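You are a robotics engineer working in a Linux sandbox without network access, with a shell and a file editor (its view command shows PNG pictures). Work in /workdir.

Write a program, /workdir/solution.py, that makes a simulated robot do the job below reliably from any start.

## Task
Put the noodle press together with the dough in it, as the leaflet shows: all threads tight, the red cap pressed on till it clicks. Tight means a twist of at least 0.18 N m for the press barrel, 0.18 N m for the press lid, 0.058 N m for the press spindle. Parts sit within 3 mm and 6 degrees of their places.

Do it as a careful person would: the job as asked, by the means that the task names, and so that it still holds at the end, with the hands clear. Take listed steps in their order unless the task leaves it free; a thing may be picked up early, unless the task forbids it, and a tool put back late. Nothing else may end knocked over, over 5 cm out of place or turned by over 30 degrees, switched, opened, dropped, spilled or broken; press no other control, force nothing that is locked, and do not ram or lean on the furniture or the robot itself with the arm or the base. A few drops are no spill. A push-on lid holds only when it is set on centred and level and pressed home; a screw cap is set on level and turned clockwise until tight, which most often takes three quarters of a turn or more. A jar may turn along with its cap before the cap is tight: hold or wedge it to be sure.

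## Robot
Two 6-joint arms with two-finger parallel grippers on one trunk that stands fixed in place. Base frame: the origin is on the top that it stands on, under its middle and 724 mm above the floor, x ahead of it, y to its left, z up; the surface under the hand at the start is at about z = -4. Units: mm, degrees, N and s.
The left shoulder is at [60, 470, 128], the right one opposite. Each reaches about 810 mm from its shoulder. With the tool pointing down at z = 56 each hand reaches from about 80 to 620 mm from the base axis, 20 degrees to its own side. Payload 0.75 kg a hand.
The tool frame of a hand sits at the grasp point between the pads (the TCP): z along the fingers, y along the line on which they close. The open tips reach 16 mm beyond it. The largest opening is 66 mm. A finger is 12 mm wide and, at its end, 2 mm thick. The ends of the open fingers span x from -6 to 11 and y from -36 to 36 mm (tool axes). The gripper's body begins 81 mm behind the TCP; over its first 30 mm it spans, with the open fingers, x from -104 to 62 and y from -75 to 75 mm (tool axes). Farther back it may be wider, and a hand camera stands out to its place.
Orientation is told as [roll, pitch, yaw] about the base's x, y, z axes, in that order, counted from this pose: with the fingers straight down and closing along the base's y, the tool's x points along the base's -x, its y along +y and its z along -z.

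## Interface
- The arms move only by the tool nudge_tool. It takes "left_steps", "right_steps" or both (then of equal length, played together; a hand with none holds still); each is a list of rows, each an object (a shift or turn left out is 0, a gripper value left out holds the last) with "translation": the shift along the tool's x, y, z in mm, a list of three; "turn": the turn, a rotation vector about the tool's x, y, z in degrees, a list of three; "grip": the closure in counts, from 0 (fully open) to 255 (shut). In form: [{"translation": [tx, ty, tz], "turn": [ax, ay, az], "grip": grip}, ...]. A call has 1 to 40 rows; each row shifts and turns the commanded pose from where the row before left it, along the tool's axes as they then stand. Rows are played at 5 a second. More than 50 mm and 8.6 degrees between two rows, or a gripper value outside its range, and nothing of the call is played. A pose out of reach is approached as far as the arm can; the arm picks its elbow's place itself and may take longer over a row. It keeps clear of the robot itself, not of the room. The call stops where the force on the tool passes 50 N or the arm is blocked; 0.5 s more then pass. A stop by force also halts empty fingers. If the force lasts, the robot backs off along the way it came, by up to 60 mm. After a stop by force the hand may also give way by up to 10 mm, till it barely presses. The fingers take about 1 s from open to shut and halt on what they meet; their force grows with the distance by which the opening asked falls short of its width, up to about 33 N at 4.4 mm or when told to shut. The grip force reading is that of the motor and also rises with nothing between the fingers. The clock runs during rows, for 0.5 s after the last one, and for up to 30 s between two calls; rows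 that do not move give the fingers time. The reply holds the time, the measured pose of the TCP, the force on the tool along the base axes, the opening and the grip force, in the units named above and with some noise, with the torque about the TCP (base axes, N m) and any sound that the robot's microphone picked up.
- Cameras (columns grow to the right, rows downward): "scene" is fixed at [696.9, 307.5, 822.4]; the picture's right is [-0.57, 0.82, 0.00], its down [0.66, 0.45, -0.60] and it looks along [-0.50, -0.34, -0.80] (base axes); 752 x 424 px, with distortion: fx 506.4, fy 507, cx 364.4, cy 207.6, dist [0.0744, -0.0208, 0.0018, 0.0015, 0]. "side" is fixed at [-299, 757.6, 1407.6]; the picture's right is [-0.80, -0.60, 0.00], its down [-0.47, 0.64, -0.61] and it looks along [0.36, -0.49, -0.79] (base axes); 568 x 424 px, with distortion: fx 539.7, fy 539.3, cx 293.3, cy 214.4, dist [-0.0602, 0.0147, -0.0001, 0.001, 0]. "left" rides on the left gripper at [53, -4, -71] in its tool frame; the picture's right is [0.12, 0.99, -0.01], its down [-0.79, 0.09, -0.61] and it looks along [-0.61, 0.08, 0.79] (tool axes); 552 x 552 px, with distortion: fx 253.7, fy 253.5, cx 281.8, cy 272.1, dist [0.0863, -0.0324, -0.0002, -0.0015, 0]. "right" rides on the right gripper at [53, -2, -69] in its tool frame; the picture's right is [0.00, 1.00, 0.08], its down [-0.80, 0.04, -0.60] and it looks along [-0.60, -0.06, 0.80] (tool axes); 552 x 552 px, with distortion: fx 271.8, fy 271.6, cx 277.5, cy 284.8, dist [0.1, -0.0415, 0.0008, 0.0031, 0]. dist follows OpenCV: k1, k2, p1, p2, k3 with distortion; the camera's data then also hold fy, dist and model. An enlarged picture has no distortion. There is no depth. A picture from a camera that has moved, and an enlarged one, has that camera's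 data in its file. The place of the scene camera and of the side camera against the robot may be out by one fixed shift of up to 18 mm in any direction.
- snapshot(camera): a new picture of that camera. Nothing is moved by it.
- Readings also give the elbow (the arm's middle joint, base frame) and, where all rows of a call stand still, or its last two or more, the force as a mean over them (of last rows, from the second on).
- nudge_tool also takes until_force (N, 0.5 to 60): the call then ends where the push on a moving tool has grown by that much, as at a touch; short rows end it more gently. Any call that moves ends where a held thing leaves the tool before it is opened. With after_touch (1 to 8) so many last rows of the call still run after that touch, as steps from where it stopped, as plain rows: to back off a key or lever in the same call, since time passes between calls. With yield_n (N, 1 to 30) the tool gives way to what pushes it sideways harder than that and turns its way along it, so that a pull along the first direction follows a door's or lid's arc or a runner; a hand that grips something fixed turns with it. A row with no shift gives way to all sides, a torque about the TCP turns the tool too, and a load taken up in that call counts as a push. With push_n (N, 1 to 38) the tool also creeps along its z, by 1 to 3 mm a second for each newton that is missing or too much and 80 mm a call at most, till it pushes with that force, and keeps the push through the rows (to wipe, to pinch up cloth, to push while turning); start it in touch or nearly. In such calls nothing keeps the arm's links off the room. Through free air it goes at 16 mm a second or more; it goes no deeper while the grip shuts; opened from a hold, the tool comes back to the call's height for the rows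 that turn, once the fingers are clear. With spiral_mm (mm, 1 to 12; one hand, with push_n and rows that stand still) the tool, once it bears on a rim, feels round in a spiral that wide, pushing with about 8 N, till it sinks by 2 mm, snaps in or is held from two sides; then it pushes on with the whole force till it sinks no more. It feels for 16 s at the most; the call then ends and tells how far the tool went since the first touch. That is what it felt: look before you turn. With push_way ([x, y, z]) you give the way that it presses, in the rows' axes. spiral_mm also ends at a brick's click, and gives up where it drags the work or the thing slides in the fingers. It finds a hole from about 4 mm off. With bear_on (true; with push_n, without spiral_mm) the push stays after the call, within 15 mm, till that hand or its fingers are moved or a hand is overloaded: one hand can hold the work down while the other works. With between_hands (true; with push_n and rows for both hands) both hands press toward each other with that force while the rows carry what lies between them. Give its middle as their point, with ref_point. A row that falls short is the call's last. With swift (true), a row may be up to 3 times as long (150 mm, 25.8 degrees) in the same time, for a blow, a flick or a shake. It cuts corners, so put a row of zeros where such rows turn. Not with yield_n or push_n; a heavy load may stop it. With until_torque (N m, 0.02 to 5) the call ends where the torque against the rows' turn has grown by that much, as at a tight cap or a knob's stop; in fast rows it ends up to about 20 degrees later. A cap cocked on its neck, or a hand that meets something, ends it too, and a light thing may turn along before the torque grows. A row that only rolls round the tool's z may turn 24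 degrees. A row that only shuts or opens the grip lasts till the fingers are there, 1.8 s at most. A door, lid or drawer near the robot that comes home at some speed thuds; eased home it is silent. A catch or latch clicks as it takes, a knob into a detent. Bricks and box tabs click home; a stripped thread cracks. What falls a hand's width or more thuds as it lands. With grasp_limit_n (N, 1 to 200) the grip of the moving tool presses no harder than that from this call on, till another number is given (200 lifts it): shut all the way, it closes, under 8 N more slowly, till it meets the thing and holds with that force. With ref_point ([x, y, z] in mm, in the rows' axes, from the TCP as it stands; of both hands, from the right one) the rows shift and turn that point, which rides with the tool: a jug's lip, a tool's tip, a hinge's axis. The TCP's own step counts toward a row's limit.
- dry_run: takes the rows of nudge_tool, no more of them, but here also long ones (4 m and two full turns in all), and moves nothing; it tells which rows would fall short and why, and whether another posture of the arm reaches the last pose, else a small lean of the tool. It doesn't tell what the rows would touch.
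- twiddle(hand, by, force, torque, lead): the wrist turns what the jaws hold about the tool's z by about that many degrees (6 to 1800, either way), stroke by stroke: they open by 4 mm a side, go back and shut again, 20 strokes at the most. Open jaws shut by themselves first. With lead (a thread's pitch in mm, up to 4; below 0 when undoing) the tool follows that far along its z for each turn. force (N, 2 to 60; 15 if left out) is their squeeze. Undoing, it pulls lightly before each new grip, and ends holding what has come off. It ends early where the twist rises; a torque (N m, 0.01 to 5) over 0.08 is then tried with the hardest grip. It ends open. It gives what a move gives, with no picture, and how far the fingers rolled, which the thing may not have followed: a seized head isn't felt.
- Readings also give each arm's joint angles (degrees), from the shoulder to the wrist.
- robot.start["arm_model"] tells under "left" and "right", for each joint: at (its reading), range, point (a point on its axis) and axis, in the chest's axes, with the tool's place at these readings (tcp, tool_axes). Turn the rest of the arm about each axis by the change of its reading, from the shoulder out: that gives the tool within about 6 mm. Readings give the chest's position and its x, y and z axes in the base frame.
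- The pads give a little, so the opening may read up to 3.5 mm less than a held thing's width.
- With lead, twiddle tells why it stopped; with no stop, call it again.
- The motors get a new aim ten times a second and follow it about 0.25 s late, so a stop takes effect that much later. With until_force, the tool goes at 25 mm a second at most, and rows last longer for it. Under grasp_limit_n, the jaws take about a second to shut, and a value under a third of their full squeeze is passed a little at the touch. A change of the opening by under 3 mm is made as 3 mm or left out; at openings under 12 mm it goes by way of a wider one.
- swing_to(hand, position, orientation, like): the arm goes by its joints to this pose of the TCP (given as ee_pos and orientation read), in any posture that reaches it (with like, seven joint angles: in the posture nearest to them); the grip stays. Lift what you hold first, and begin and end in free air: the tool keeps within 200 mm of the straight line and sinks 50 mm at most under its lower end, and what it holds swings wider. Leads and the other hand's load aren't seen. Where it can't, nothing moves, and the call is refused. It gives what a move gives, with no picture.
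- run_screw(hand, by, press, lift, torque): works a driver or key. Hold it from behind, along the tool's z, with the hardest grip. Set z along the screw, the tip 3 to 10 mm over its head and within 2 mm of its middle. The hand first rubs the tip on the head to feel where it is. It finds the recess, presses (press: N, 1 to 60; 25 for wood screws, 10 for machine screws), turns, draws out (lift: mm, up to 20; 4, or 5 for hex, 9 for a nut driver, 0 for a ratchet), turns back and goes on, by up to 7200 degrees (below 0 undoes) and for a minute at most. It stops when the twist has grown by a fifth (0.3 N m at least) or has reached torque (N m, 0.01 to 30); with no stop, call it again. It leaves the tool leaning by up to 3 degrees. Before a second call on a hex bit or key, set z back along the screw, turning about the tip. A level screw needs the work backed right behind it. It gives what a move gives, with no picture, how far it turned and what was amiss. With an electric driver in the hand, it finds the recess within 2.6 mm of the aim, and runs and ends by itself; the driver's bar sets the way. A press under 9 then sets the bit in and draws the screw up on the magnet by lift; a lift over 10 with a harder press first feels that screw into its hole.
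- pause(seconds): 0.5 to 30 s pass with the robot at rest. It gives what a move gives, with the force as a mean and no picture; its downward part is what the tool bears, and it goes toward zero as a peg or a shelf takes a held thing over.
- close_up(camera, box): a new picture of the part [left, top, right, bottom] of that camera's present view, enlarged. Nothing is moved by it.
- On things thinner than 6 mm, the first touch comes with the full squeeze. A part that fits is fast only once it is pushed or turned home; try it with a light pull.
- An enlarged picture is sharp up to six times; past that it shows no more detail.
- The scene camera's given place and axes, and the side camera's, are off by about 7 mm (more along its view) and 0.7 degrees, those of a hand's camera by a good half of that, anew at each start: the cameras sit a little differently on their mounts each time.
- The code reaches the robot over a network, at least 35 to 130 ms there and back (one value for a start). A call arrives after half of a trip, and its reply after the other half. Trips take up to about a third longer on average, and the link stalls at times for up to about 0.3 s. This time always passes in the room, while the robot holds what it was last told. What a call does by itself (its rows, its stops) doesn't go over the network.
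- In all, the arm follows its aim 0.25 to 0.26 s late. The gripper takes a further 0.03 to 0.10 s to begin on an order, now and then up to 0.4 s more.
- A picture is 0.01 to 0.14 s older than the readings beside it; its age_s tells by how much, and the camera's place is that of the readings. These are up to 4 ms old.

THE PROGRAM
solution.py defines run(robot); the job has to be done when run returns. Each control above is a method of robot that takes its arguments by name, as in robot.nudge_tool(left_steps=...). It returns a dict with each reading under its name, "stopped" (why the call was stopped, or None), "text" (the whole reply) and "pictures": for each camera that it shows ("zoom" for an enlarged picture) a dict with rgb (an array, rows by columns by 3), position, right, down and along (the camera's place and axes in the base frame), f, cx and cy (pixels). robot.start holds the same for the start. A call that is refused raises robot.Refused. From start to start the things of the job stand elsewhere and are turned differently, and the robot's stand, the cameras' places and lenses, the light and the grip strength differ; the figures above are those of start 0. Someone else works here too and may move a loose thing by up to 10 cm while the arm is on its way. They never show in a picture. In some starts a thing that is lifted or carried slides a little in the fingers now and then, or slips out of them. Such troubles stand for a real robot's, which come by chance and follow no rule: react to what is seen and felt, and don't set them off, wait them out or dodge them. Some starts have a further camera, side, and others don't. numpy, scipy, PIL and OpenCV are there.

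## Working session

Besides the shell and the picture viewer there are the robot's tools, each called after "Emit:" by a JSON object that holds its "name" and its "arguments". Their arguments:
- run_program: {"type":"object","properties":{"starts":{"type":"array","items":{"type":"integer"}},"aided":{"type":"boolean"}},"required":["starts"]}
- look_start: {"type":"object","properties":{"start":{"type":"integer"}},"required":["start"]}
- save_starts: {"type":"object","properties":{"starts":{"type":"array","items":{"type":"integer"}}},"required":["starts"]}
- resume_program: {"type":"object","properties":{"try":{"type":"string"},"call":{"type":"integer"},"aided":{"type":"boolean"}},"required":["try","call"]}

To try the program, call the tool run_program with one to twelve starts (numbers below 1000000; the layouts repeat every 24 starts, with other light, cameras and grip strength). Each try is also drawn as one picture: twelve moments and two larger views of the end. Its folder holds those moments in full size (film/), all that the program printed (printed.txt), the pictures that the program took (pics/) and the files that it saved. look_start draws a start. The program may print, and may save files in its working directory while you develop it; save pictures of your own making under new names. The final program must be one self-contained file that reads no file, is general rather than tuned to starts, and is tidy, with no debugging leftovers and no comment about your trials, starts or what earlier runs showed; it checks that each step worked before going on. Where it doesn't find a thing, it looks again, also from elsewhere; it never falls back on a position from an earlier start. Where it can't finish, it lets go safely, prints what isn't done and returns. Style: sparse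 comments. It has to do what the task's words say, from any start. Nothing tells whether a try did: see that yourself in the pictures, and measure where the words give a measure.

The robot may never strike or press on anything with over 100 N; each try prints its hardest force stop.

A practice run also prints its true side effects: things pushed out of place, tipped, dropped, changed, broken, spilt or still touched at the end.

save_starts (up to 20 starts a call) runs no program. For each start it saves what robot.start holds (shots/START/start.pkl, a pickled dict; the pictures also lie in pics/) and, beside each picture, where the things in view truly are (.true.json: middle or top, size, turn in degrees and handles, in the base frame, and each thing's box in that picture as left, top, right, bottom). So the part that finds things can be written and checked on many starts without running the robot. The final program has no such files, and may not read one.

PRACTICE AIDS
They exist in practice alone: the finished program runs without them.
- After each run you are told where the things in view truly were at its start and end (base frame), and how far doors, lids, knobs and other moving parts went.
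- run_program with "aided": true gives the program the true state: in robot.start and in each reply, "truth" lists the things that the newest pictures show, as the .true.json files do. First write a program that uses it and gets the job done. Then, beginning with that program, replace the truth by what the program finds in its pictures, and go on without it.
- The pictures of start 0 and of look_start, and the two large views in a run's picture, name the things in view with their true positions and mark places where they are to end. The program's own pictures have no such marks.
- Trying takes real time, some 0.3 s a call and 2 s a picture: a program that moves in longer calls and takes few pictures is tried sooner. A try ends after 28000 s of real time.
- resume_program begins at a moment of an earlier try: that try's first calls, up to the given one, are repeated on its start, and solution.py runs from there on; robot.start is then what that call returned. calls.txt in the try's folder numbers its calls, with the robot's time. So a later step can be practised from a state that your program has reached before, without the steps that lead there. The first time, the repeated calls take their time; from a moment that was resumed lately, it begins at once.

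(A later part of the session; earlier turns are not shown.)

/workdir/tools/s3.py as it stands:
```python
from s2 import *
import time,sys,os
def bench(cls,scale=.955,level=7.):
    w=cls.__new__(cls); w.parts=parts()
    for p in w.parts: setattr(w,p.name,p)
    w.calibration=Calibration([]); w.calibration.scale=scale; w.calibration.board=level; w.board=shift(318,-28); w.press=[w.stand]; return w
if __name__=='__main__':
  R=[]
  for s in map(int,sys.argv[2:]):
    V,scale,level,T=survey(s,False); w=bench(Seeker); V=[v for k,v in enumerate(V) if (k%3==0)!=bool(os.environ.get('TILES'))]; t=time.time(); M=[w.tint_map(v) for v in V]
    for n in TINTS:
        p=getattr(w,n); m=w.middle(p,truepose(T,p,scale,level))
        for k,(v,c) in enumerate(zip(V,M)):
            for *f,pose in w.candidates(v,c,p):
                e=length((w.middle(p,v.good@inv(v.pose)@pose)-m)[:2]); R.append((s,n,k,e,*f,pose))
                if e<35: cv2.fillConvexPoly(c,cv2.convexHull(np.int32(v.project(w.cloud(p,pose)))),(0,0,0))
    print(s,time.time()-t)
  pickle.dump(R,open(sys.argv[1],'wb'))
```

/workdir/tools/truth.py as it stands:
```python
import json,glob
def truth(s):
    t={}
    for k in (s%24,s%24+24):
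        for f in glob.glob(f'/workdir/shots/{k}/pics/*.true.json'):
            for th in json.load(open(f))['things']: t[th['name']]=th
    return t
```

```bash
cd /workdir && cat src/i_seek.py src/j_hands.py src/k_plan.py
```

```text
# ---------------------------------------------------------------- searching

# In the order of the search: the part's redness, blueness and brightness against the wood, as logarithms,
# and the least mark for a find.
LOOKS = {"cap": (0.61, 0.05, -0.7, 0.35), "die": (0.03, -0.42, -0.04, 0.5), "stand": (-0.13, 0.25, -0.05, 0.4),
         "piston": (-0.15, 0.29, 0.3, 0.5), "lid": (-0.08, 0.08, -0.12, 0.48), "dough": (-0.1, 0.07, 0.2, 0.6),
         "barrel": (-0.11, 0.23, -0.02, 0.47), "handle": (-0.09, 0.2, -0.56, 0.42),
         "spindle": (-0.08, 0.18, -0.26, 0.35)}
STEEL_MIRRORING_WOOD = (-0.055, 0.12, -0.3)
# Where the left hand looks from (x, y, z, outward lean, yaw); the right one mirrors it.
LOOKOUTS = [(243, 200, 310, 0, 0), (450, 220, 300, 14, 180), (330, 200, 310, 0, -70), (300, 330, 310, 0, 70),
            (170, 230, 290, -20, 0)]


def skin(solids, count=48):
    """Points spread evenly over the solids' faces."""
    faces = [(solid, i) for solid in solids for i in range(len(solid.a))]
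    area = np.cumsum([0] + [length(solid.d[i]) * (solid.a[i, 0] + solid.d[i, 0] / 2) for solid, i in faces])
    points = []
    for k, u in enumerate(np.interp((np.arange(count) + 0.5) / count * area[-1], area, range(len(area)))):
        solid, i = faces[int(u)]
        r, z = solid.a[i] + u % 1 * solid.d[i]
        points.append(carry(solid.place @ turn(Z, 137.5 * k), [r, 0, z]))
    return np.array(points)


class Seeker(Watcher):
    """Searches the board and the table round it for the parts."""

    def look_out(self, arm, x, y, z, lean, yaw):
        pose = shift(x, y * arm.side, z) @ turn(Y, -lean) @ turn(Z, yaw * arm.side) @ frame(DOWN)
        goal = np.clip(arm.joints_for(pose, 0), JOINT_LOW, JOINT_HIGH)
        if arm.held or self.clearance(self.arm_cloud(arm, goal, self.hand_cloud(arm)), self.obstacles()) < 20:
            return []
        self.travel(arm, goal)
        if arm.gap < WIDEST - 4:
            arm.set_gap(WIDEST)
        return [(arm, arm.q, arm.snap(left, 0, 0.62)) for left in (0, 0.38)]

    def find_board(self, views):
        corners = np.array([[1, 1, 0], [-1, 1, 0], [-1, -1, 0], [1, -1, 0], [1, 1, 0]]) * BOARD * self.scale
        rim = np.vstack([np.linspace(a, b, 25) for a, b in zip(corners, corners[1:])]) + Z * self.level
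        ways = np.repeat(unit(np.diff(corners, axis=0)), 25, axis=0)
        for reach, sigma in ((120, 5), (24, 2)):
            shifts, found = level_grid(reach, reach / 14), []
            for yaw in np.linspace(-0.1, 0.1, 13) * reach:
                pose = self.board @ turn(Z, yaw)
                points, tangents = carry(pose, rim), ways @ pose[:3, :3].T
                marks = sum(v.likeness(points + shifts[:, None], v.normals(points, tangents), sigma) for v in views)
                found.append((marks.max(), shift(*shifts[np.argmax(marks)]) @ pose))
            self.board = best_of(found)[1]

    def tints(self, view):
        """The view's colours against the wood, with the parts already found left out."""
        red, green, blue = np.moveaxis(np.log(view.rgb.astype(np.float32) + 10), 2, 0)
        tints, free = np.dstack([red - green, blue - green, green]), view.free.copy()
        for part in self.known():
            cv2.fillConvexPoly(free, cv2.convexHull(np.int32(view.project(self.cloud(part)).clip(-9e3, 9e3))), 0)
        wood = carry(self.board, block(np.linspace(-130, 130, 30), np.linspace(-350, 350, 60), [self.level]))
        wood = lookup(tints, view.project(wood[view.shows(wood)]))
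        return (tints - np.median(wood, axis=0)) * free[..., None] if len(wood) > 50 else 0 * tints

    def finds(self, view, part, rests):
        """Marks and poses for the places where the view has the part's colour and something of its outline."""
        tints, points = self.tints(view), skin(part.solids) * self.scale
        usual = np.array(STEEL_MIRRORING_WOOD if part is self.barrel and not lying(rests[0]) else LOOKS[part.name][:3])

        def oddness(places):
            tint = lookup(tints, view.project(places)).mean(-2)
            spread = ([0.025, 0.04, 0.11] + abs(usual) * [0.1, 0.2, 0.05]) * ([1.2, 1.2, 2] if part.fallen else 1)
            return np.linalg.norm((tint - usual) / spread, axis=-1)

        def mark(body):
            hidden = 1 - view.shows(self.cloud(part, body.pose)).mean()
            return agreement(view, [body], np.zeros((1, 3)), 1.0)[0] - 0.08 * oddness(carry(body.pose, points)) - hidden

        spots = block(np.arange(-320, 300 if part.fallen else 185, 5), np.arange(-560, 560, 5), [0])
        spots = self.grounded(carry(self.board, spots[(spots[:, 0] < 175) | (abs(spots[:, 1]) > 230)]))
        spots = spots[view.shows(spots) & (np.linalg.norm((spots - view.eye)[:, :2], axis=1) < 420)]
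        striking = cv2.dilate(np.linalg.norm(tints * [3, 3, 1], axis=2), np.ones((5, 5))) > 0.25
        spots = spots[lookup(striking, view.project(spots + Z * 10)) | (len(rests) == 1)]
        odd, rough = np.array([oddness(spots[:, None] + carry(pose, points[::2])) for pose in rests]), []
        while len(rough) < 25 and odd.size and odd.min() < 6:
            best = np.argmin(odd.min(0))
            guesses = [[self.body(part, shift(*spots[best]) @ rests[k])] for k in np.argsort(odd[:, best])[:2]]
            rough += likeliest(view, guesses, level_grid(14, 2))
            odd[:, np.linalg.norm(spots - spots[best], axis=1) < 18] = math.inf
        for body in sorted(rough, key=mark)[-3:]:
            spot = shift(*self.grounded(self.middle(part, body.pose)))
            fit = self.match(view, part, [spot @ pose for pose in rests], level_grid(12, 2), [2, 2, 5, 0.03, 0.03, 0.06])
            yield (fit.support + mark(fit.bodies[0])) / 2, fit.pose

    def unlikeliness(self, part, pose):
        """What speaks against a find: a drawing on the leaflet, another part's place, or a place tried in vain."""
        middle = self.middle(part, pose)
        taken = any(apart(middle, self.middle(other)) < 25 for other in self.known(part))
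        return (0.3 * taken + 0.3 * (self.clearance(middle[None], self.obstacles(*self.parts)) < 0)
                + 0.06 * (self.inset(middle) < -15) + 0.1 * sum(apart(pose[:3, 3], at) < 25 for at in part.misses))

    def find(self, part, shots):
        """Look for the part resting as it last did or, if it may have fallen, in any way it can."""
        tilts = sorted(TILTS[part.name], key=lambda tilt: abs(tilt - tilt_of(part.pose)) if part.anchor else 0)
        found = [(mark - self.unlikeliness(part, pose), pose, arm, q) for tilt in (tilts if part.fallen else tilts[:1])
                 for arm, q, view in shots for mark, pose in self.finds(view, part, self.rests(part, tilt))]
        if found and best_of(found)[0] > LOOKS[part.name][3]:
            _, pose, arm, q = best_of(found)
            part.anchor, part.lost, part.moves = (arm, q, 0.0, inv(arm.true_pose(q)) @ pose), False, part.moves + 1

    def survey(self, with_board=False):
        """Find all loose parts anew, looking from more places for as long as one is missing."""
        loose, all_shots = [getattr(self, name) for name in LOOKS], []
        loose = [part for part in loose if part not in (self.left.held, self.right.held, *self.press[1:])
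                 and not self.on_press(part)]
        for part in loose:
            part.lost = True
        for places in (LOOKOUTS[:2], LOOKOUTS[2:3], LOOKOUTS[3:]):
            if any(part.lost for part in loose):
                shots = [shot for arm in self.arms for place in places for shot in self.look_out(arm, *place)]
                if with_board and not all_shots:
                    self.find_board([view for *_, view in shots])
                all_shots += shots
                for part in sorted(loose, key=lambda each: each.fallen):
                    if part.lost:
                        self.find(part, shots)
        for part in loose:
            if part.lost and not part.fallen:
                part.fallen = True
                self.find(part, all_shots)

    def orbit(self, arm):
        """Look at the nearest parts from several sides, which tells the arm's errors."""
        marks = sorted((part for part in self.marks if not part.lost),
                       key=lambda part: apart(part.pose[:3, 3], arm.shoulder) - 300 * (part is self.stand))
        self.park(self.arms[arm is self.left])
        for part in marks[:3]:
            found = self.vantages(arm, part)
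            if found and self.calibration.count(arm) < 6:
                for k in np.linspace(0, len(found) - 1, 6 if self.calibration.count(arm) < 3 else 4)[1:-1]:
                    self.travel(arm, found[round(k)])
                    self.locate(arm, part, 45)
        self.park(arm)


# ---------------------------------------------------------------- taking and setting down

# The fingers cross the part's axis at this height and tilt, and their tips end depth beyond it.
Hold = collections.namedtuple("Hold", "height width tilt depth aside", defaults=(0, 0, TIP[0]))
EASIEST = 18.0


class Handler(Seeker):
    """Takes parts from the board and sets them down again."""

    def hand_at(self, pose, hold, yaw=0):
        return (pose @ shift(z=hold.height * self.scale) @ turn(Z, yaw + 180 * (hold.tilt < 0)) @ turn(Y, hold.tilt)
                @ frame(DOWN) @ shift(-hold.aside, 0, hold.depth - TIP[2]))

    def usual_hold(self, part):
        return Hold(part.tips, part.width, aside=0 if part.twist else TIP[0])

    def opening(self, hold):
        return min(WIDEST, hold.width * self.scale + 16)

    def ease(self, arm, part, hold, poses):
        """Marks for bringing the hand down to each of these poses; below zero it cannot be done."""
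        fingers, obstacles, marks = finger_cloud(self.opening(hold)), self.obstacles(part), []
        for pose in poses:
            q, mark = arm.joints_for(pose, 0), -100.0
            above = (arm.joints_for(p, q[5]) for p in (shift(z=part.rise) @ pose, pose @ shift(z=-part.rise)))
            if within_limits(q, 13 if part is self.stand else 5) and all(within_limits(p, 3) for p in above):
                tips = carry(pose, fingers)
                room = min(self.clearance(self.arm_cloud(arm, q, np.vstack([PALM, fingers])), obstacles) - 3,
                           carry(pose, PALM)[:, 2].min() - self.level - 9,
                           20 * ((tips - self.grounded(tips))[:, 2].min() + 7))
                strain = 0.1 * abs(q[5]) + 2 * max(0, 0.95 - q[2]) + max(0, 0.5 - q[4])
                mark = min(room, EASIEST) / (1 + strain)
            marks.append(mark)
        return np.array(marks)

    def grasps(self, arm, part, hold):
        """The best mark and yaw for taking the part with this hold."""
        pose = self.grasp_frame(part)
        yaws = (0, 180) if part is self.handle else (0,) if 30 < tilt_of(pose) < 170 else range(0, 360, 20)
        return best_of(zip(self.ease(arm, part, hold, [self.hand_at(pose, hold, yaw) for yaw in yaws]), yaws))

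    def grasp_frame(self, part):
        """The part's pose, spun so that its x points up if it lies and ahead if it stands."""
        pose = self.resting(part)
        if part is self.handle:
            return pose
        return pose @ turn(Z, heading(pose[2 if 30 < tilt_of(pose) < 170 else 0, :2]))

    def shut(self, arm, part, width):
        arm.set_gap(0, part.force)
        if not -2.5 < width * self.scale - arm.gap < (9 if part is self.dough else 5.5):
            raise Trouble(f"the fingers did not close on the {part.name}")
        arm.held = part

    def open(self, arm, gap):
        if arm.held:
            arm.held.put(arm, arm.held.pose)
        arm.held, arm.load = None, 0.0
        arm.bear(0)
        arm.set_gap(gap)

    def grasp(self, arm, part, hold):
        self.park(self.arms[arm is self.left])
        arm.set_gap(self.opening(hold))
        for attempt in range(4):
            mark, yaw = self.grasps(arm, part, hold)
            if mark < 0:
                raise Trouble(f"there is no room to take the {part.name}")
            planned = self.hand_at(self.grasp_frame(part), hold, yaw)
            self.travel(arm, arm.joints_for(shift(z=part.rise) @ planned, 0))
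            if not self.locate(arm, part, 12) and not (self.locate(arm, part, 45) and self.locate(arm, part)):
                part.miss()
                raise Trouble(f"the {part.name} is not where it was")
            goal = self.hand_at(self.grasp_frame(part), hold, yaw)
            if mark < 13 and not attempt:
                for other in self.neighbours(part, 95):
                    self.locate(arm, other, 18)
            elif apart(goal[:3, 3], planned[:3, 3]) < 10 and length(difference(goal, planned)[3:]) < 0.15:
                break
        else:
            raise Trouble(f"the {part.name} does not keep still")
        arm.glide(shift(z=12) @ goal)
        arm.settle(goal, TIP, 1.0, 1.2)
        self.shut(arm, part, hold.width)
        held = inv(arm.tool) @ (self.grasp_frame(part) @ turn(Z, yaw) if abs(hold.tilt) > 35 else self.resting(part))
        held[1, 3] -= carry(held, Z * hold.height * self.scale)[1]
        arm.load, self.hold = part.mass, hold
        part.moves, part.fallen = part.moves + 1, False
        part.put(arm, arm.tool @ held, held=True)

    def take(self, arm, part, hold):
        self.grasp(arm, part, hold)
        arm.glide(shift(z=40 if part is self.spindle or self.on_press(part) else 25) @ arm.tool, 8)
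        self.check_held(arm)

    def still_holds(self, arm):
        arm.set_gap(0, arm.held.force)
        return arm.gap > self.hold.width / 3 and self.measure_held(arm)

    def check_held(self, arm):
        if arm.gap < self.hold.width / 3 or not self.measure_held(arm):
            raise Trouble(f"the {arm.held.name} is not in the hand")

    def placing(self, arm, part, hold, spot, tilt):
        """The best mark and pose for leaving the part at this spot and tilt."""
        poses = [shift(*spot) @ turn(Z, yaw) @ self.rest(part, tilt) for yaw in range(0, 360, 20)]
        marks = self.ease(arm, part, hold, [self.hand_at(pose, hold) for pose in poses])
        if tilt > 70 and marks.max() > 0:
            later = [self.hand_at(pose, hold._replace(tilt=way * (tilt - 38))) for way in (-1, 1) for pose in poses]
            marks = np.minimum(marks, 3 * self.ease(arm, part, hold, later).reshape(2, -1).max(0))
        return best_of(zip(marks, poses))

    def set_down(self, arm, pose):
        part = arm.held
        self.travel(arm, arm.joints_for(shift(z=25) @ self.hand_at(pose, self.hold), 0))
        self.check_held(arm)
        goal = frame(swing(part.pose[:3, 2], pose[:3, 2]) @ part.pose, pose[:3, 3]) @ inv(part.pose) @ arm.tool
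        arm.glide(shift(z=8) @ goal, 8)
        arm.glide(shift(z=-3) @ goal, 3, free=False)
        if part.pose[2, 3] > pose[2, 3] + 6:
            raise Trouble(f"something is in the way of the {part.name}")
        self.let_go(arm, self.opening(self.hold))
        part.fallen = tilt_of(pose) > 10
        if not self.locate(arm, part, 30 if part.fallen else 10):
            part.fallen = True
            raise Trouble(f"the {part.name} did not stay where it was put")

    def let_go(self, arm, gap):
        rise = arm.held.rise
        self.open(arm, gap)
        arm.glide(arm.tool @ shift(z=-rise), 8)


# ---------------------------------------------------------------- making room

# The width of each part where it is taken when it lies, and the heights along its axis that will do.
WAISTS = {"die": (45.8, 5), "barrel": (54, 50, 60, 72), "dough": (39, 25), "piston": (45.8, 6), "lid": (62, 8),
          "spindle": (21.8, 61), "cap": (20, 6)}


class Planner(Handler):
    """Chooses a site where the right hand reaches the press's top, and brings the parts within that hand's reach."""

    site = None

    def spots(self, inset, near, far):
        spots = carry(self.board, block(np.arange(-170, 171, 10), np.arange(-410, 411, 10), [self.level]))
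        reach = apart(spots, self.right.shoulder)
        return spots[(self.inset(spots) > inset) & (reach > near) & (reach < far)]

    def berth(self, part):
        """How far from the press's axis the part has to be for the hand to get at it."""
        return {self.cap: 150, self.spindle: 125, self.handle: 125}.get(part, 112)

    def beside_track(self, points, sites):
        """How far the points stay from the stand's rim as it slides to each of the sites."""
        start = self.stand.pose[:2, 3]
        points, way = points[:, :2] - start, sites[..., None, :2] - start
        share = np.clip((points * way).sum(-1) / np.maximum((way ** 2).sum(-1), 1), 0, 1)
        return np.where(share > 0, apart(points, share[..., None] * way) - self.stand.radius * self.scale, math.inf)

    def leeway(self, part, sites):
        points = self.cloud(part)
        nearest = np.minimum(apart(sites[..., None, :], points) - self.stand.radius * self.scale,
                             self.beside_track(points, sites)).min(-1)
        return np.minimum(apart(sites, self.middle(part)) - self.berth(part), nearest - 14)

    def choose_site(self):
        sites = self.spots(76 * self.scale, 330, 456)
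        marks = -0.2 * sites[:, 1] - 0.3 * np.maximum(apart(sites, self.right.shoulder) - 430, 0)
        for points in self.fixtures:
            marks += 30 * np.minimum(self.beside_track(points, sites).min(-1) - 5, 0)
        for part in self.others(*self.press):
            leeway = self.leeway(part, sites)
            marks += np.minimum(leeway, 20) / 2 - (leeway < 6) * (500 if part in (self.spindle, self.handle) else 100)
        self.site = sites[np.argmax(marks)]

    def free_spots(self, part):
        """Marks and places for standing the part, first those where the right hand can take it."""
        radius = part.radius * self.scale
        spots = self.spots(radius + 10, 280, 900)
        reach = apart(spots, self.right.shoulder)
        room = np.minimum(15 + apart(spots, self.site) - max(self.berth(part), radius + 90),
                          self.beside_track(spots, self.site) - radius).clip(max=55)
        for points in [self.cloud(other) for other in self.others(part)] + self.fixtures:
            room = np.minimum(room, apart(spots[:, None], points).min(1) - radius)
        marks = (room + np.minimum(self.inset(spots) - radius, 40)) / 5 - 0.008 * apart(spots, self.middle(part))
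        marks -= np.clip(0.06 * (reach - 480), 0, 8 if tilt_of(part.pose) > 30 else 30)
        found = []
        for k in np.argsort(-marks):
            if room[k] > 22:
                found.append((marks[k], spots[k]))
                room[apart(spots, spots[k]) < 28] = 0
        return found

    def handlings(self, part):
        """Worths, holds, and the tilts at which to leave the part; one handling turns it by a right angle at most."""
        tilt = tilt_of(part.pose)
        if tilt < 30:
            return [(-0.25 * abs(lean), Hold(part.tips + abs(lean) / 20, part.width, lean), 0)
                    for lean in (-45, -32, -20, 20, 32, 45)] + [(0, self.usual_hold(part), 0)]
        width, *heights = WAISTS.get(part.name, (0,))
        return [(-0.7 * end - 0.15 * abs(lean - 30 * (end < tilt)) - 0.2 * (height - heights[0]),
                 Hold(height, width, way * (tilt - lean), min(10, width / 5, height / 2)), end)
                for height in heights for lean in (-15, 0, 12, 22, 31, 39, 48) for way in (-1, 1)
                for end in (max(0, tilt - 87) if height < 40 or tilt > 100 else 0, tilt)]

    def best_place(self, arm, part, hold, tilt, spots, least=-1000.0):
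        best = least, None
        for worth, spot in spots:
            if worth + EASIEST - 3 > best[0] and apart(spot, arm.shoulder) < 600 + 3 * abs(abs(hold.tilt) - tilt):
                ease, pose = self.placing(arm, part, hold, spot, tilt)
                if ease > 1:
                    later = self.placing(self.right, part, self.usual_hold(part), spot, 0)[0] if tilt < 30 else 20
                    worth -= 30 / max(later - 1, 1) + 0.05 * max(apart(spot, arm.shoulder) - 560, 0)
                    best = best_of([best, (worth + ease, pose)])
        return best

    def plan(self, part, spots):
        """The best arm, hold and new pose for moving the part to one of the spots."""
        options, best = [], (-1000.0,)
        for arm, (worth, hold, tilt) in itertools.product(self.arms, self.handlings(part)):
            hands = [self.hand_at(self.rest(part, each), hold) for each in (tilt_of(self.resting(part)), tilt)]
            if all(carry(h, PALM)[:, 2].min() > 10 and carry(h, finger_cloud(0))[:, 2].min() > 1 for h in hands):
                ease = self.grasps(arm, part, hold)[0]
                options += [(worth + ease - 30 / ease, arm, hold, tilt)] if ease > 0.5 else []
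        for worth, arm, hold, tilt in sorted(options, key=lambda option: -option[0]):
            mark, pose = self.best_place(arm, part, hold, tilt, spots, best[0] - worth + 2)
            if pose is not None:
                best = worth + mark, arm, hold, pose
        return best[1:]

    def move(self, part):
        """Move the part to a free spot or, if a neighbour hems it in, move that."""
        for thing in [part] * (part is not self.stand) + self.neighbours(part, 130):
            plan = self.plan(thing, [(worth, spot) for worth, spot in self.free_spots(thing)
                                     if thing is part or apart(spot, self.middle(part)) > 135])
            if plan:
                arm, hold, pose = plan
                self.take(arm, thing, hold)
                return self.set_down(arm, pose)
        raise Trouble(f"there is no way to move the {part.name}")

    def put_away(self, arm):
        spots = [(worth, spot) for worth, spot in self.free_spots(arm.held) if apart(spot, self.middle(arm.held)) > 70]
        for tilt in (0, max(0, abs(self.hold.tilt) - 38)):
            pose = self.best_place(arm, arm.held, self.hold, tilt, spots)[1]
            if pose is not None:
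                return self.set_down(arm, pose)
        raise Trouble(f"there is no room to set the {arm.held.name} down")

    def bring(self, part):
        """Move the part till it stands upright where the right hand can take it."""
        for _ in range(6):
            if tilt_of(part.pose) < 30 and self.grasps(self.right, part, self.usual_hold(part))[0] > 2:
                return
            self.move(part)
        raise Trouble(f"the {part.name} could not be brought within reach")

    def track(self, arm, hand):
        """The poses of a hand that draws the stand to its site without rolling the wrist."""
        start = self.stand.pose[:3, 3]
        return [shift(*spot) @ turn(Z, heading(spot - arm.shoulder) - heading(start - arm.shoulder)) @ shift(*-start)
                @ hand for spot in np.linspace(start, [*self.site[:2], start[2]], 12)]

    def slide_stand(self):
        """The stand is too heavy to carry, so it is drawn over the board, as far as one hand can take it."""
        options = []
        for arm, (worth, hold, _) in itertools.product(self.arms, self.handlings(self.stand)):
            hand = self.hand_at(self.grasp_frame(self.stand), hold, self.grasps(arm, self.stand, hold)[1])
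            ease = np.minimum.accumulate(self.ease(arm, self.stand, hold, self.track(arm, hand)))
            steps = int((ease > 1).sum())
            options.append((30 * steps + worth + ease[steps - 1], arm, hold, steps))
        _, arm, hold, steps = best_of(options)
        if steps < 3:
            return self.move(self.stand)
        self.grasp(arm, self.stand, hold)
        arm.follow([arm.joints_for(pose) for pose in self.track(arm, arm.tool)[:steps]], 7, free=False)
        self.let_go(arm, WIDEST)
        self.check_press(arm)

    def place_stand(self):
        """Stand the barrel up before it can roll, clear the way, and bring the stand to its site."""
        for _ in range(12):
            self.choose_site()
            fixed = min(self.leeway(part, self.middle(self.stand)) for part in (self.spindle, self.handle))
            if 300 < apart(self.middle(self.stand), self.right.shoulder) < 468 and (
                    fixed > -5 or apart(self.middle(self.stand), self.site) < 20):
                self.site = self.stand.pose[:3, 3]
            crowding = [part for part in self.others(*self.press, self.spindle, self.handle)
                        if self.leeway(part, self.site) < 0]
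            if lying(self.barrel.pose) and not self.barrel.lost:
                self.move(self.barrel)
            elif crowding:
                self.move(crowding[0])
            elif apart(self.stand.pose[:3, 3], self.site) > 1:
                self.slide_stand()
            else:
                return
        raise Trouble("there is no room to build the press")
```

```bash
cd /workdir && cat src/l_press.py src/m_job.py src/x_dev.py src/x12.py
```

```text
# ---------------------------------------------------------------- fitting parts to the press

FIRST_ROLL, LAST_ROLL = -160.0, 160.0


class Assembler(Planner):
    """Fits parts to the press with the right hand."""

    def rolled(self, pose, roll):
        """The turn about the vertical that gives the tool at this pose this roll of the wrist."""
        return heading(pose[:3, 3] - self.right.shoulder) + 180 - roll - heading(pose[:3, 0])

    def carrying(self, height, roll):
        """The tool's pose that puts the held part on the press's axis at this height."""
        pose, grip = self.stand.pose @ shift(z=height * self.scale), inv(self.right.held.pose) @ self.right.tool
        return pose @ turn(Z, self.rolled(frame(pose @ grip, pose[:3, 3]), roll)) @ grip

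    def offset(self, part):
        """How far the part is from the press's axis, and how far above its seat."""
        x, y, z = carry(inv(self.stand.pose), part.pose[:3, 3])
        return math.hypot(x, y), z - part.seat * self.scale

    def engaged(self, part):
        """Whether the part may have caught on the press, so that lifting it would lift the press."""
        across, above = self.offset(part)
        catches = part.twist or part is self.cap
        return catches and across < 25 and above < (part.entry - part.seat) * self.scale - 2

    def offer(self, roll, across):
        """Bring the held part to just above where it enters the press."""
        arm, part = self.right, self.right.held
        self.travel(arm, arm.joints_for(self.carrying(part.entry + 22, roll) @ shift(x=-12 - part.width / 3), 0))
        self.check_held(arm)
        self.check_press(self.right)
        if part is self.handle:
            pose = self.carrying(part.entry, roll) @ inv(arm.tool) @ part.pose
            roll += wrapped(heading(pose[:3, 0]) - heading(self.spindle.pose[:3, 0]), 90)
        for attempt in range(1, 5):
            arm.glide(self.carrying(part.entry + 14, roll))
            arm.settle(self.carrying(part.entry + 4, roll), (inv(arm.tool) @ part.pose)[:3, 3], across, 2)
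            if self.locate_press(arm, 2) and self.measure_held(arm) and self.offset(part)[0] < across + 0.3 * attempt:
                return roll
        raise Trouble(f"the {part.name} could not be lined up")

    def insert(self, part):
        arm, roll = self.right, FIRST_ROLL if part.twist else 115 * (part is self.handle)
        if part is self.cap:
            arm.clicked = False
            roll = np.clip(wrapped(180 + wrapped(self.rolled(self.handle.pose, 90), 180)), -155, 155)
        roll = self.offer(roll, {self.dough: 0.9, self.handle: 0.5, self.cap: 0.5}.get(part, 0.7))
        height = {self.dough: part.entry - part.tips + 4, self.die: part.seat - 1, self.handle: part.seat - 2,
                  self.spindle: part.entry - 8, self.cap: part.entry - 4}.get(part, part.seat + 3)
        arm.glide(self.carrying(height, roll), 3, free=False)
        if part.twist:
            return self.first_stroke()
        if part is self.dough and self.offset(part)[0] > 0.5:
            arm.glide(self.carrying(height + 9, roll), 6, free=False)
            arm.settle(self.carrying(height, roll), (inv(arm.tool) @ part.pose)[:3, 3], 0.5, 2)
        if part is self.cap:
            self.press_home(30)
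        self.let_go(arm, arm.gap + 7 if part is self.piston else self.opening(self.hold))
        if part in (self.dough, self.cap):
            part.put(arm, self.stand.pose @ shift(z=part.seat * self.scale))

    def press_home(self, most):
        for force in range(6, most + 1, 4):
            self.right.bear(force)
            if self.right.clicked:
                return self.right.bear(force + 3)

    def push_cap(self):
        """Press on the cap's dome with both fingertips, which cannot slide off as a grip can."""
        arm = self.right
        goal = self.hand_at(self.stand.pose, Hold(self.cap.seat + self.cap.height, 0, aside=3.7))
        goal = goal @ turn(Z, -self.rolled(goal, math.degrees(arm.q[5])))
        arm.glide(shift(z=18) @ goal)
        arm.set_gap(6)
        arm.settle(shift(z=5) @ goal, TIP, 0.8, 2)
        arm.glide(shift(z=-2) @ goal, 3, free=False)
        self.press_home(66)
        arm.bear(0)
        arm.glide(shift(z=25) @ goal, 8)
        arm.set_gap(36)
        if not arm.clicked:
            raise Trouble("the cap did not click")

    def look_on_press(self, part):
        """Come over the press and see whether the part is on it."""
        arm, seat = self.right, self.stand.pose @ shift(z=part.seat * self.scale)
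        pose = self.hand_at(self.stand.pose, Hold(max(part.seat + part.height, part.entry) + 30, 0))
        self.park(self.left)
        self.travel(arm, arm.joints_for(pose @ turn(Z, -self.rolled(pose, 0)), 0))
        self.check_press(self.right)
        if part.lost:
            part.put(arm, seat)
            part.lost = part.fallen = False
        if self.on_press(part) and not self.locate(arm, part, 15):
            part.lost = part.fallen = True

    def seated(self, part, slack=2):
        """Whether the part is seen in its place; the camera judges less well along its line of sight."""
        self.check_press(self.right)
        if not self.locate(self.right, part, 8):
            part.lost = part.fallen = True
            raise Trouble(f"the {part.name} is not on the press")
        miss = self.middle(part) - self.middle(part, self.stand.pose @ shift(z=part.seat * self.scale))
        ray = unit(self.middle(part) - self.right.camera[:3, 3])
        slack += 2.5 * (part is self.dough)
        return length(np.cross(miss, ray)) < slack and abs(miss @ ray) < 7 and tilt_of(part.pose) < 5

    def join(self, part):
        self.press.append(part)
        part.attach(self.stand, shift(z=part.seat * self.scale)
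                    @ turn(Z, heading((inv(self.stand.pose) @ part.pose)[:3, 0])))

    def roll_to(self, roll, pace, **options):
        """Roll the wrist by pace degrees a row; true if the twist stopped it."""
        aim = self.right.aim
        rows = 1 + int(abs(roll - math.degrees(aim[5])) / pace)
        return self.twist(np.linspace(aim, np.r_[aim[:5], math.radians(roll)], rows + 1)[1:], **options)

    def twist(self, aims, **options):
        try:
            self.right.steer(aims, still=0, **options)
        except Trouble:
            if "torque" not in self.right.reply["stopped"]:
                raise
            return True
        return False

    def first_stroke(self):
        """Turn the held part about its own axis, however it sits in the fingers, till its thread has taken."""
        arm, part = self.right, self.right.held
        height = part.seat + self.offset(part)[1] / self.scale
        path = np.array([arm.joints_for(self.carrying(height, roll), math.radians(roll))
                         for roll in np.linspace(FIRST_ROLL, LAST_ROLL, 40)])
        arm.bear(5)
        self.twist(path[1:] - path[0] + arm.aim, until_torque=0.1)

    def regrip(self, part, roll, tips, width):
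        arm = self.right
        self.open(arm, width * self.scale + 16)
        self.roll_to(roll, 23)
        if not self.locate(arm, part, 5):
            raise Trouble(f"the {part.name} is not on the press")
        goal = self.hand_at(self.resting(part), Hold(tips, width, aside=0))
        goal = goal @ turn(Z, -self.rolled(goal, roll))
        miss = arm.miss(goal, TIP)
        if length(miss[:2]) > 1.0 or abs(miss[2]) > 2 or length(miss[3:5]) > 0.015:
            arm.glide(shift(z=9 - min(miss[2], 0)) @ goal, 6)
            arm.settle(goal, TIP, 1.0, 1.5)
        self.shut(arm, part, width)
        part.put(arm, part.pose, held=True)

    def screw(self, part):
        """Turn the part down, stroke by stroke; gives the torque reading of turning it freely."""
        arm, readings = self.right, [0.13]
        for stroke in range(8):
            self.regrip(part, FIRST_ROLL, part.tips, part.width)
            arm.bear(5)
            if self.roll_to(LAST_ROLL, 15 if stroke < 2 else 8, until_torque=0.035 + part.twist / 3):
                break
            readings.append(arm.reply["right_moment"][2])
        return np.median(readings)

    def tighten(self, part, free):
        """Turn on in small steps, pressing down so that the stand stays, till the twist is well over that asked."""
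        arm = self.right
        tips, width = (3, 62) if part is self.lid else (part.tips, part.width)
        for push in (5, 8, 3) if part is self.spindle else (11, 17, 7):
            self.regrip(part, np.clip(math.degrees(arm.q[5]), FIRST_ROLL, 120), tips, width)
            arm.bear(push)
            twists = [0.0]
            while len(twists) < 24 and np.mean(twists[-2:]) < 0.13 + 1.2 * part.twist:
                self.roll_to(math.degrees(arm.aim[5]) + 1.2, 3)
                twists.append(arm.reply["right_moment"][2] - free)
            if np.convolve(twists, [0.5, 0.5]).max() > 0.085 + part.twist:
                return self.let_go(arm, width * self.scale + 16)
        raise Trouble(f"the {part.name} is not tight")


# ---------------------------------------------------------------- the job

class Job(Assembler):
    def prepare(self):
        for arm in self.arms:
            if arm.mount is arm.given_mount and not any(calibrate_mount(arm, roll) for roll in (0, 50, 100)):
                raise Trouble(f"the {arm.name} camera does not show its fingers clearly")
        for _ in range(3):
            self.survey(with_board=True)
            rough = [arm for arm in self.arms if self.calibration.count(arm) < 4]
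            if not rough:
                break
            for arm in rough:
                self.orbit(arm)
        self.need(*self.parts)
        self.fixtures = [carry(self.spindle.pose, ring(40, 0, 12)), carry(self.handle.pose, ring(50, 0, 12))]

    def need(self, *parts):
        for part in parts:
            if part.lost:
                raise Trouble(f"the {part.name} was not found")

    def fit(self, part):
        if len(self.press) == 1 and not self.on_press(part):
            self.need(self.stand)
            self.place_stand()
        if part.lost or self.stand.lost or self.on_press(part):
            self.look_on_press(part)
        self.need(part)
        if not self.on_press(part) or not (part.twist or self.seated(part, 4 if part is self.cap else 2)):
            if not self.on_press(part):
                self.bring(part)
            self.take(self.right, part, self.usual_hold(part))
            self.insert(part)
        if part.twist:
            self.tighten(part, self.screw(part))
        if part is self.cap and not self.right.clicked and self.seated(part, 4):
            self.push_cap()
        if not self.seated(part):
            raise Trouble(f"the {part.name} is not in its place")
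        self.join(part)

    def come_clear(self):
        """Set down what is held and lift both hands away."""
        for arm in sorted(self.arms, key=lambda a: a.tool[2, 3]):
            part = arm.held
            if part and self.engaged(part):
                self.open(arm, max(part.width + 16, arm.gap + 12))
            elif part and not self.still_holds(arm):
                self.open(arm, self.opening(self.hold))
                part.put(arm, shift(z=self.level - self.cloud(part)[:, 2].min()) @ part.pose)
                part.lost = part.fallen = True
            elif part:
                arm.bear(0)
            else:
                self.open(arm, arm.gap + 12)
            hand = self.hand_cloud(arm)
            arm.follow([self.raised(arm, arm.q, hand, min(carry(arm.tool, hand)[:, 2].min() + 45, 290))], 8)
            if arm.held:
                self.put_away(arm)
            self.park(arm)

    def persist(self, step, *parts):
        for attempt in range(10):
            try:
                if attempt:
                    self.come_clear()
                    self.survey()
                return step(*parts)
            except (Trouble, ValueError) as trouble:
                print("Setback:", trouble)
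        raise Trouble("too many setbacks")


def run(robot):
    job = Job(robot)
    try:
        job.persist(job.prepare)
        for part in job.parts[1:]:
            job.persist(job.fit, part)
        print("The noodle press is assembled.")
    except Trouble:
        print("Not done:", ", ".join(part.name for part in job.parts if part not in job.press), "not fitted.")
    try:
        job.come_clear()
    except Trouble as trouble:
        print("The hands may not be clear:", trouble)

# ---- dev instrumentation
import pickle,time,os,functools,traceback
np.set_printoptions(precision=2,suppress=True,linewidth=200)
LOG=open('log.txt','w'); FITS=open('fits.pkl','wb'); DEPTH=[0]; CALLS=[0]; NP=[0]; W=[None]; TRUTH={}; T0=time.time()
def log(*a): print(f'[{CALLS[0]}]'+' '*DEPTH[0],*a,file=LOG,flush=True)
def show(x):
    if isinstance(x,(Part,Arm)): return x.name
    if isinstance(x,np.ndarray) and x.shape==(4,4): return f'<{x[:3,3].round(1)} z{(x[:2,2]*57.3).round(1)} h{heading(x[:3,0]):.0f}>'
    if isinstance(x,(float,np.floating)): return f'{x:.2f}'
    if isinstance(x,(tuple,list)): return '('+','.join(show(y) for y in x[:6])+')'
    return str(x)[:70]
def trace(cls,*names):
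    for n in names:
        if not hasattr(cls,n): continue
        def mk(f,n):
            def g(self,*a,**k):
                log(n,*map(show,a)); DEPTH[0]+=1
                try: r=f(self,*a,**k)
                except Trouble as e: log('!!',e); raise
                finally: DEPTH[0]-=1
                if r is not None: log(' ->',n,show(r))
                return r
            return g
        setattr(cls,n,mk(getattr(cls,n),n))
class Spy:
    def __init__(self,r): self.r=r; self.start=r.start; self.Refused=r.Refused; self.see(r.start)
    def see(self,x):
        for t in x.get('truth') or []:
            o=TRUTH.get(t['name']); TRUTH[t['name']]=t
            if o and t['name']!='napkin' and (length(np.subtract(o['centre'],t['centre']))>1.5 or abs(wrapped(o['yaw']-t['yaw']))>2 or abs(o['tilt']-t['tilt'])>1): log('TRUE',t['name'].split()[-1],t['centre'],t['yaw'],t['tilt'],{k:v for k,v in t.items() if k not in('name','centre','size','yaw','tilt','foot_top_z','box')} or '')
    def __getattr__(self,n):
        def f(**k):
            x=getattr(self.r,n)(**k); CALLS[0]+=1; self.see(x)
            extra=[l for l in x['text'].split('\n') if l and not l.startswith(('left_','right_','t:','chest','hardest','stops so','left joints','right joints'))] if n not in('close_up','snapshot') else []
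            if extra: log('##',n,' | '.join(extra))
            return x
        return f
def true(name): return [t for n,t in TRUTH.items() if name in n][0]
def overlay(view,bodies,others,tag):
    im=np.ascontiguousarray(((view.rgb[:,:,::-1]/255.)**.8*255).astype(np.uint8))
    for b in bodies:
        for u in outline(view,b,[o for o in [*bodies,*others] if o is not b],9)[1]: cv2.circle(im,tuple(np.rint(u*16).astype(int).tolist()),15,(0,255,0),-1,cv2.LINE_AA,4)
    im=im[::-1,::-1].copy(); cv2.putText(im,f'{CALLS[0]} {tag}',(4,540),0,.7,(0,255,255),2); NP[0]+=1
    cv2.imwrite(f'o{CALLS[0]:04d}.jpg',im,[1,85])
_fr=fit_rigid
def fit_rigid(views,bodies,centre,spread,others=()):
    f=_fr(views,bodies,centre,spread,others)
    v=views[-1]; nm=lambda b:([k for k,x in globals().items() if x is b.solids] or ['?'])[0]
    pickle.dump(dict(call=CALLS[0],jpg=cv2.imencode('.jpg',v.rgb[:,:,::-1],[1,97])[1],free=cv2.imencode('.png',v.free)[1],f=v.f,c=v.centre,pose=v.pose,support=f.support,centre=centre,spread=spread,
        first=[(nm(b),b.pose,b.scale) for b in bodies],bodies=[(nm(b),b.pose,b.scale) for b in f.bodies],others=[(nm(b),b.pose,b.scale) for b in others]),FITS); FITS.flush()
    log(f'fit s={f.support:.2f} n={f.count}',f.x*np.repeat([1,57.3],3),show(f.bodies[-1].pose)); overlay(views[-1],f.bodies,others,f'{f.support:.2f}')
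    return f
_settle=Arm.settle
def settle(self,goal,point,*a,**k):
    n=CALLS[0]; r=_settle(self,goal,point,*a,**k); log('settle',r,CALLS[0]-n,self.miss(goal,point)*np.repeat([1,57.3],3)); return r
Arm.settle=settle
def state(a): r=a.reply; return f"{show(a.tool)} F{r.get(a.name+'_mean force',r[a.name+'_contact_force'])} M{r[a.name+'_moment']} gap {a.gap} {r[a.name+'_gripper_force']}N"
_glide=Arm.glide
def glide(self,goal,*a,**k):
    _glide(self,goal,*a,**k); log('glide miss',self.miss(goal,TIP)[:3],state(self))
Arm.glide=glide
_sg=Arm.set_gap
def set_gap(self,*a,**k): _sg(self,*a,**k); log('gap',show(a),state(self))
Arm.set_gap=set_gap
_mh=Watcher.measure_held
def mh(self,arm,*a):
    r=_mh(self,arm,*a); log('held',r,arm.held and show(inv(arm.tool)@arm.held.pose)); return r
Watcher.measure_held=mh
def save(w,tag):
    d=dict(w={k:v for k,v in vars(w).items() if isinstance(v,(np.ndarray,float,int)) or k=='fixtures'},press=[p.name for p in w.press],
      arms=[{k:(v.name if isinstance(v,Part) else v) for k,v in vars(a).items() if k not in('robot','reply')} for a in w.arms],
      parts=[({k:v for k,v in vars(p).items() if k in('moves','lost','fallen','misses')},p.anchor and (p.anchor[0].name,*p.anchor[1:])) for p in w.parts],bases=[p.base and p.base[1] for p in w.parts],
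      cal=([(s[0].name,*s[1:]) for s in w.calibration.sightings],w.calibration.scale,w.calibration.board),start={k:v for k,v in START[0].items() if k!='pictures'})
    pickle.dump(d,open(f'state_{tag}.pkl','wb')); log('SAVED',tag,'call',CALLS[0],'real',round(time.time()-T0))
START=[None]
def load(cls,robot,path):
    d=pickle.load(open(path,'rb')); robot.start=START[0]=dict(d['start'],pictures={a['name']:a['lens'] for a in d['arms']}); w=cls(robot)
    vars(w).update(d['w']); w.press=[getattr(w,n) for n in d['press']]
    for a,v in zip(w.arms,d['arms']): vars(a).update(v); a.held=a.held and getattr(w,a.held)
    for p,(v,an) in zip(w.parts,d['parts']): vars(p).update(v); p.anchor=an and (getattr(w,an[0]),*an[1:])
    for p,b in zip(w.parts,d.get('bases',[])): p.base=None if b is None else (w.stand,b)
    c=w.calibration; c.sightings=[(getattr(w,s[0]),*s[1:]) for s in d['cal'][0]]; c.scale,c.board=d['cal'][1:]
    return w
trace(Job,'take','slide_stand','push_cap','set_down','let_go','locate','locate_press','offer','regrip','screw','tighten','seated','survey','orbit','fit','move','come_clear','insert','press_home','look_on_press','place_stand')
def rep(w,k):
    a=w.right; log(k,'q5 %.1f lag %.2f z %.1f'%(np.degrees(a.q[5]),np.degrees(a.aim[5]-a.q[5]),a.tool[2,3]),a.reply['right_contact_force'],a.reply['right_moment'][2],a.reply['t'],round(time.time()-T0))
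def tr(w,*ps):
    w.right.robot.snapshot(camera='scene'); s=true('stand')
    for p in ps: t=true(p.name); log('TT',p.name,'off',np.subtract(t['centre'],s['centre'])[:2],'tilt',t['tilt'],'dz %.1f'%(t['foot_top_z'][0]-s['foot_top_z'][0]-p.seat*true('board')['size'][0]/820),'stand',s['centre'],s['yaw'])
def after(cls,n,h):
    f=getattr(cls,n)
    def g(self,*a,**k): r=f(self,*a,**k); h(self,*a); return r
    setattr(cls,n,g)
after(Job,'twist',lambda w,*a:rep(w,'twist'))
after(Job,'join',lambda w,p:(tr(w,p),save(w,p.name)))
after(Job,'prepare',lambda w:(log('scale %.3f %.3f level %.1f'%(w.scale,true('board')['size'][0]/820,w.level),true('stand')['foot_top_z'],show(w.board)),save(w,'ready')))
def seat(self,part,*a):
    miss = self.middle(part) - self.middle(part, self.stand.pose @ shift(z=part.seat * self.scale)); ray = unit(self.middle(part) - self.right.camera[:3, 3])
    log('SEAT', part.name, miss, 'across %.2f along %.2f tilt %.1f' % (length(np.cross(miss, ray)), miss @ ray, tilt_of(part.pose)))
after(Job,'seated',seat)
after(Job,'choose_site',lambda w:log('site',w.site))
_find=Seeker.find
def find(w,p,shots):
    global fit_rigid
    keep,fit_rigid=fit_rigid,_fr; F=[]; f0=w.finds; w.finds=lambda *a:[F.append(x) or x for x in f0(*a)]
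    try: _find(w,p,shots)
    finally: fit_rigid=keep; del w.finds
    t=true(p.name); e=lambda x:apart(w.middle(p,x[1]),t['centre'])
    log('find',p.name,'LOST' if p.lost else (w.middle(p)-t['centre']).round(),'' if p.lost else 'tilt %.0f/%s'%(tilt_of(p.pose),t['tilt']),'marks %.2f %.2f'%tuple(max([x[0] for x in F if (e(x)<40)==k] or [0]) for k in(1,0)),round(time.time()-T0))
Seeker.find=find
_run=run
def run(robot):
    START[0]=robot.start
    try: _run(Spy(robot))
    except Exception: log(traceback.format_exc()); print(traceback.format_exc()[-400:])
    print('calls',CALLS[0],'real',round(time.time()-T0))
def run(robot):
    START[0]=robot.start; w=Job(Spy(robot)); w.persist(w.prepare); w.choose_site()
    def up():
        while lying(w.barrel.pose): w.move(w.barrel)
    w.persist(up); p=w.dough; a=w.right; h=w.usual_hold(p)
    def drop(v):
        w.bring(p); w.take(a,p,h)
        spot=[s for _,s in w.free_spots(p) if apart(s,a.shoulder)<470][0]; SP.append(spot); spot=SP[0]
        pose=w.placing(a,p,h,spot,0)[1]; goal=shift(z=45)@w.hand_at(pose,h)
        w.travel(a,a.joints_for(shift(z=12)@goal,0)); a.glide(goal,6); w.check_held(a); before=p.pose; held=inv(a.tool)@before
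        p.put(a,shift(z=w.level-before[2,3])@before); a.held,a.load=None,0.
        if v==0: a.bear(0)
        if v==3: a.set_gap(0,1)
        if v<2: a.set_gap(w.opening(h))
        else: a.set_gap(a.gap+7,3 if v==2 else 1); log('T',a.reply['t']); a.set_gap(w.opening(h))
        tool=a.tool; at=(tool@held)[:3,3]; p.put(a,frame(at=[*at[:2],w.level]))
        if not w.locate(a,p,12): p.miss(); raise Trouble('fell')
        log('DROP',v,((p.pose[:3,3]-at)*[1,1,0]@tool[:3,:3])[:2],'arm moved %.2f'%apart(at,before[:3,3]))
    SP=[]
    for k in range(20): w.persist(drop,k%4)
```

```bash
cd /workdir && cp -r src bak/src4 && cat tools/p.sh && cat tools/p1.py && cat tools/lg.sh && cat tools/ed.py && grep -n "no free way\|SAVED\|set_down\|take " runs/029_start98/log.txt | head -60
```

```text
cd /workdir/tools; export OMP_NUM_THREADS=1; (python $1 $(seq 0 11) >/tmp/a 2>&1 & python $1 $(seq 12 23) >/tmp/b 2>&1; wait; cat /tmp/a /tmp/b)
"""planner on a fake robot"""
from s3 import *
from truth import truth
class Fake:
    def __init__(s,k): s.start=pickle.load(open(f'/workdir/shots/{k}/start.pkl','rb'))
def follow(a,path,speed=0,free=True):
    for q in path:
        if not within_limits(q,-1): OUT.append(f'LIMIT{np.degrees(q).round()}'); break
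    m=np.degrees(min(q[2] for q in path)); ELB[a.held.name[:3] if a.held else '-']=round(min(ELB.get(a.held.name[:3] if a.held else '-',99),m))
    a.q=a.aim=np.array(path[-1])
Arm.follow=follow; Arm.bear=lambda a,f:None
def set_gap(a,g,f=0): a.gap=g or CUR[0]-1.5
Arm.set_gap=set_gap
CUR=[0,0]; ELB={}; OUT=[]
class P(Job):
    def locate(s,a,p,r=0): p.fallen=False; return True
    def measure_held(s,a): return True
    def locate_press(s,*a): return True
    def grasp(s,a,p,h): CUR[0]=h.width*s.scale; OUT.append(f'{a.name[0].upper()}:{p.name[:4]}'+(f'/{h.tilt:.0f}'+f'h{h.height}'*(p is s.barrel) if h.tilt else '')+(f'!{s.grasps(a,p,h)[0]:.0f}' if s.grasps(a,p,h)[0]<8 else '')); super().grasp(a,p,h)
    def set_down(s,a,spot,*k): OUT[-1]+='>(%.0f,%.0f)'%tuple(spot[:2,3])+('t%.0f'%tilt_of(spot))*(tilt_of(spot)>1); super().set_down(a,spot,*k)
    def first_stroke(s): s.let_go(s.right,66)
    def screw(s,p): pass
    def tighten(s,*a): pass
    def press_home(s,m): s.right.clicked=True
    def slide_stand(s): super().slide_stand(); OUT[-1]+='>>(%.0f,%.0f)'%tuple(s.stand.pose[:2,3])
    def seated(s,p,k=0): return True
def setup(k,jolt=None):
    w=P(Fake(k)); T=truth(k); c=w.calibration; c.scale=T['beech board']['size'][0]/820; c.board=T['noodle press stand']['foot_top_z'][0]; c.count=lambda a:9
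    b=T['beech board']; w.board=shift(*b['centre'][:2])@turn(Z,b['yaw']+90)
    for p in w.parts: p.put(w.left,truepose(T,p,c.scale,c.board)); p.lost=False
    for a in w.arms: a.q=REST*[a.side,1,1,1,1,1]
    w.fixtures = [carry(w.spindle.pose, ring(40, 0, 12)), carry(w.handle.pose, ring(50, 0, 12))]
    return w
if __name__=='__main__':
  for k in map(int,sys.argv[1:]):
    w=setup(k); OUT.clear(); ELB.clear(); t=time.time()
    try:
        for p in w.parts[1:]: w.fit(p)
        w.come_clear()
    except Trouble as e: OUT.append('!!! '+str(e))
    print(k,*[o for o in OUT if len(o)>6],'d%.0f'%apart(w.site,w.right.shoulder),*[f'{n}{e}' for n,e in ELB.items() if e<44 or n=='sta'],round(time.time()-t),flush=True)
#!/bin/bash
# lg.sh RUN_START from to [grep -v pattern]
awk -F'[][]' -v a=$2 -v b=$3 '$2>=a && $2<=b' /workdir/runs/${1/_/_start}/log.txt | grep -v "${4:-XXXX}" | sed 's/ (the readings.*//; s/; the commanded.*//; s/\] \+/] /; s/  */ /g' | uniq | cut -c1-${W:-150}
def sub(f,a,b,n=1):
    f='/workdir/src/'+f+'.py'; s=open(f).read(); assert a in s,(f,a); open(f,'w').write(s.replace(a,b) if n==0 else s.replace(a,b,n))
def between(f,a,b,new):
    f='/workdir/src/'+f+'.py'; s=open(f).read(); i=s.index(a); j=s.index(b,i+1) if b else len(s); open(f,'w').write(s[:i]+new+s[j:])
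64:[61] SAVED ready call 61 real 379
69:[61]    take left barrel (50,54,-69.40,10,3.00)
88:[72]    set_down left <[454.9 260.7  14.7] z[0. 0.] h60>
123:[94]   take left die (4.50,45.80,0,0,3.00)
153:[119]  take right die (4.50,45.80,0,0,3.00)
206:[144]  SAVED die call 144 real 603
209:[144]   take left barrel (73,54,0,0,0)
224:[155]   set_down left <[271.7  33.3  15. ] z[0. 0.] h-60>
238:[163]  take right barrel (73,54,0,0,0)
362:[242]  SAVED barrel call 242 real 852
365:[242]   take left dough (37.00,39,-20,0,3.00)
388:[261]   set_down left <[262.   53.4  15. ] z[0. 0.] h120>
402:[269]  take right dough (36,39,0,0,3.00)
478:[310]  SAVED dough call 310 real 954
481:[310]   take left piston (15.50,14,0,0,3.00)
494:[319]   set_down left <[262.   53.4  15. ] z[0. 0.] h-40>
508:[327]  take right piston (15.50,14,0,0,3.00)
562:[354]  SAVED piston call 354 real 1023
564:[354]  take right lid (20,26,0,0,0)
674:[422]  SAVED lid call 422 real 1211
676:[422]  take right spindle (55,21.80,0,0,0)
791:[490]  SAVED spindle call 490 real 1450
793:[490]  take right handle (3.50,20.80,0,0,3.00)
857:[520]  SAVED handle call 520 real 1505
860:[520]   take left cap (4,20,0,0,3.00)
875:[531]   set_down left <[222.1  63.9  15. ] z[0. 0.] h-20>
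890:[539]  take right cap (4,20,0,0,3.00)
892:[541]   !! the right arm has no free way
893:[541]  !! the right arm has no free way
902:[563]  take right cap (4,20,0,0,3.00)
904:[565]   !! the right arm has no free way
905:[565]  !! the right arm has no free way
913:[586]  take right cap (4,20,0,0,3.00)
915:[588]   !! the right arm has no free way
916:[588]  !! the right arm has no free way
924:[609]  take right cap (4,20,0,0,3.00)
926:[611]   !! the right arm has no free way
927:[611]  !! the right arm has no free way
935:[632]  take right cap (4,20,0,0,3.00)
937:[634]   !! the right arm has no free way
938:[634]  !! the right arm has no free way
946:[655]  take right cap (4,20,0,0,3.00)
948:[657]   !! the right arm has no free way
949:[657]  !! the right arm has no free way
957:[678]  take right cap (4,20,0,0,3.00)
959:[680]   !! the right arm has no free way
960:[680]  !! the right arm has no free way
968:[701]  take right cap (4,20,0,0,3.00)
970:[703]   !! the right arm has no free way
971:[703]  !! the right arm has no free way
979:[724]  take right cap (4,20,0,0,3.00)
981:[726]   !! the right arm has no free way
982:[726]  !! the right arm has no free way
990:[747]  take right cap (4,20,0,0,3.00)
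992:[749]   !! the right arm has no free way
993:[749]  !! the right arm has no free way
```

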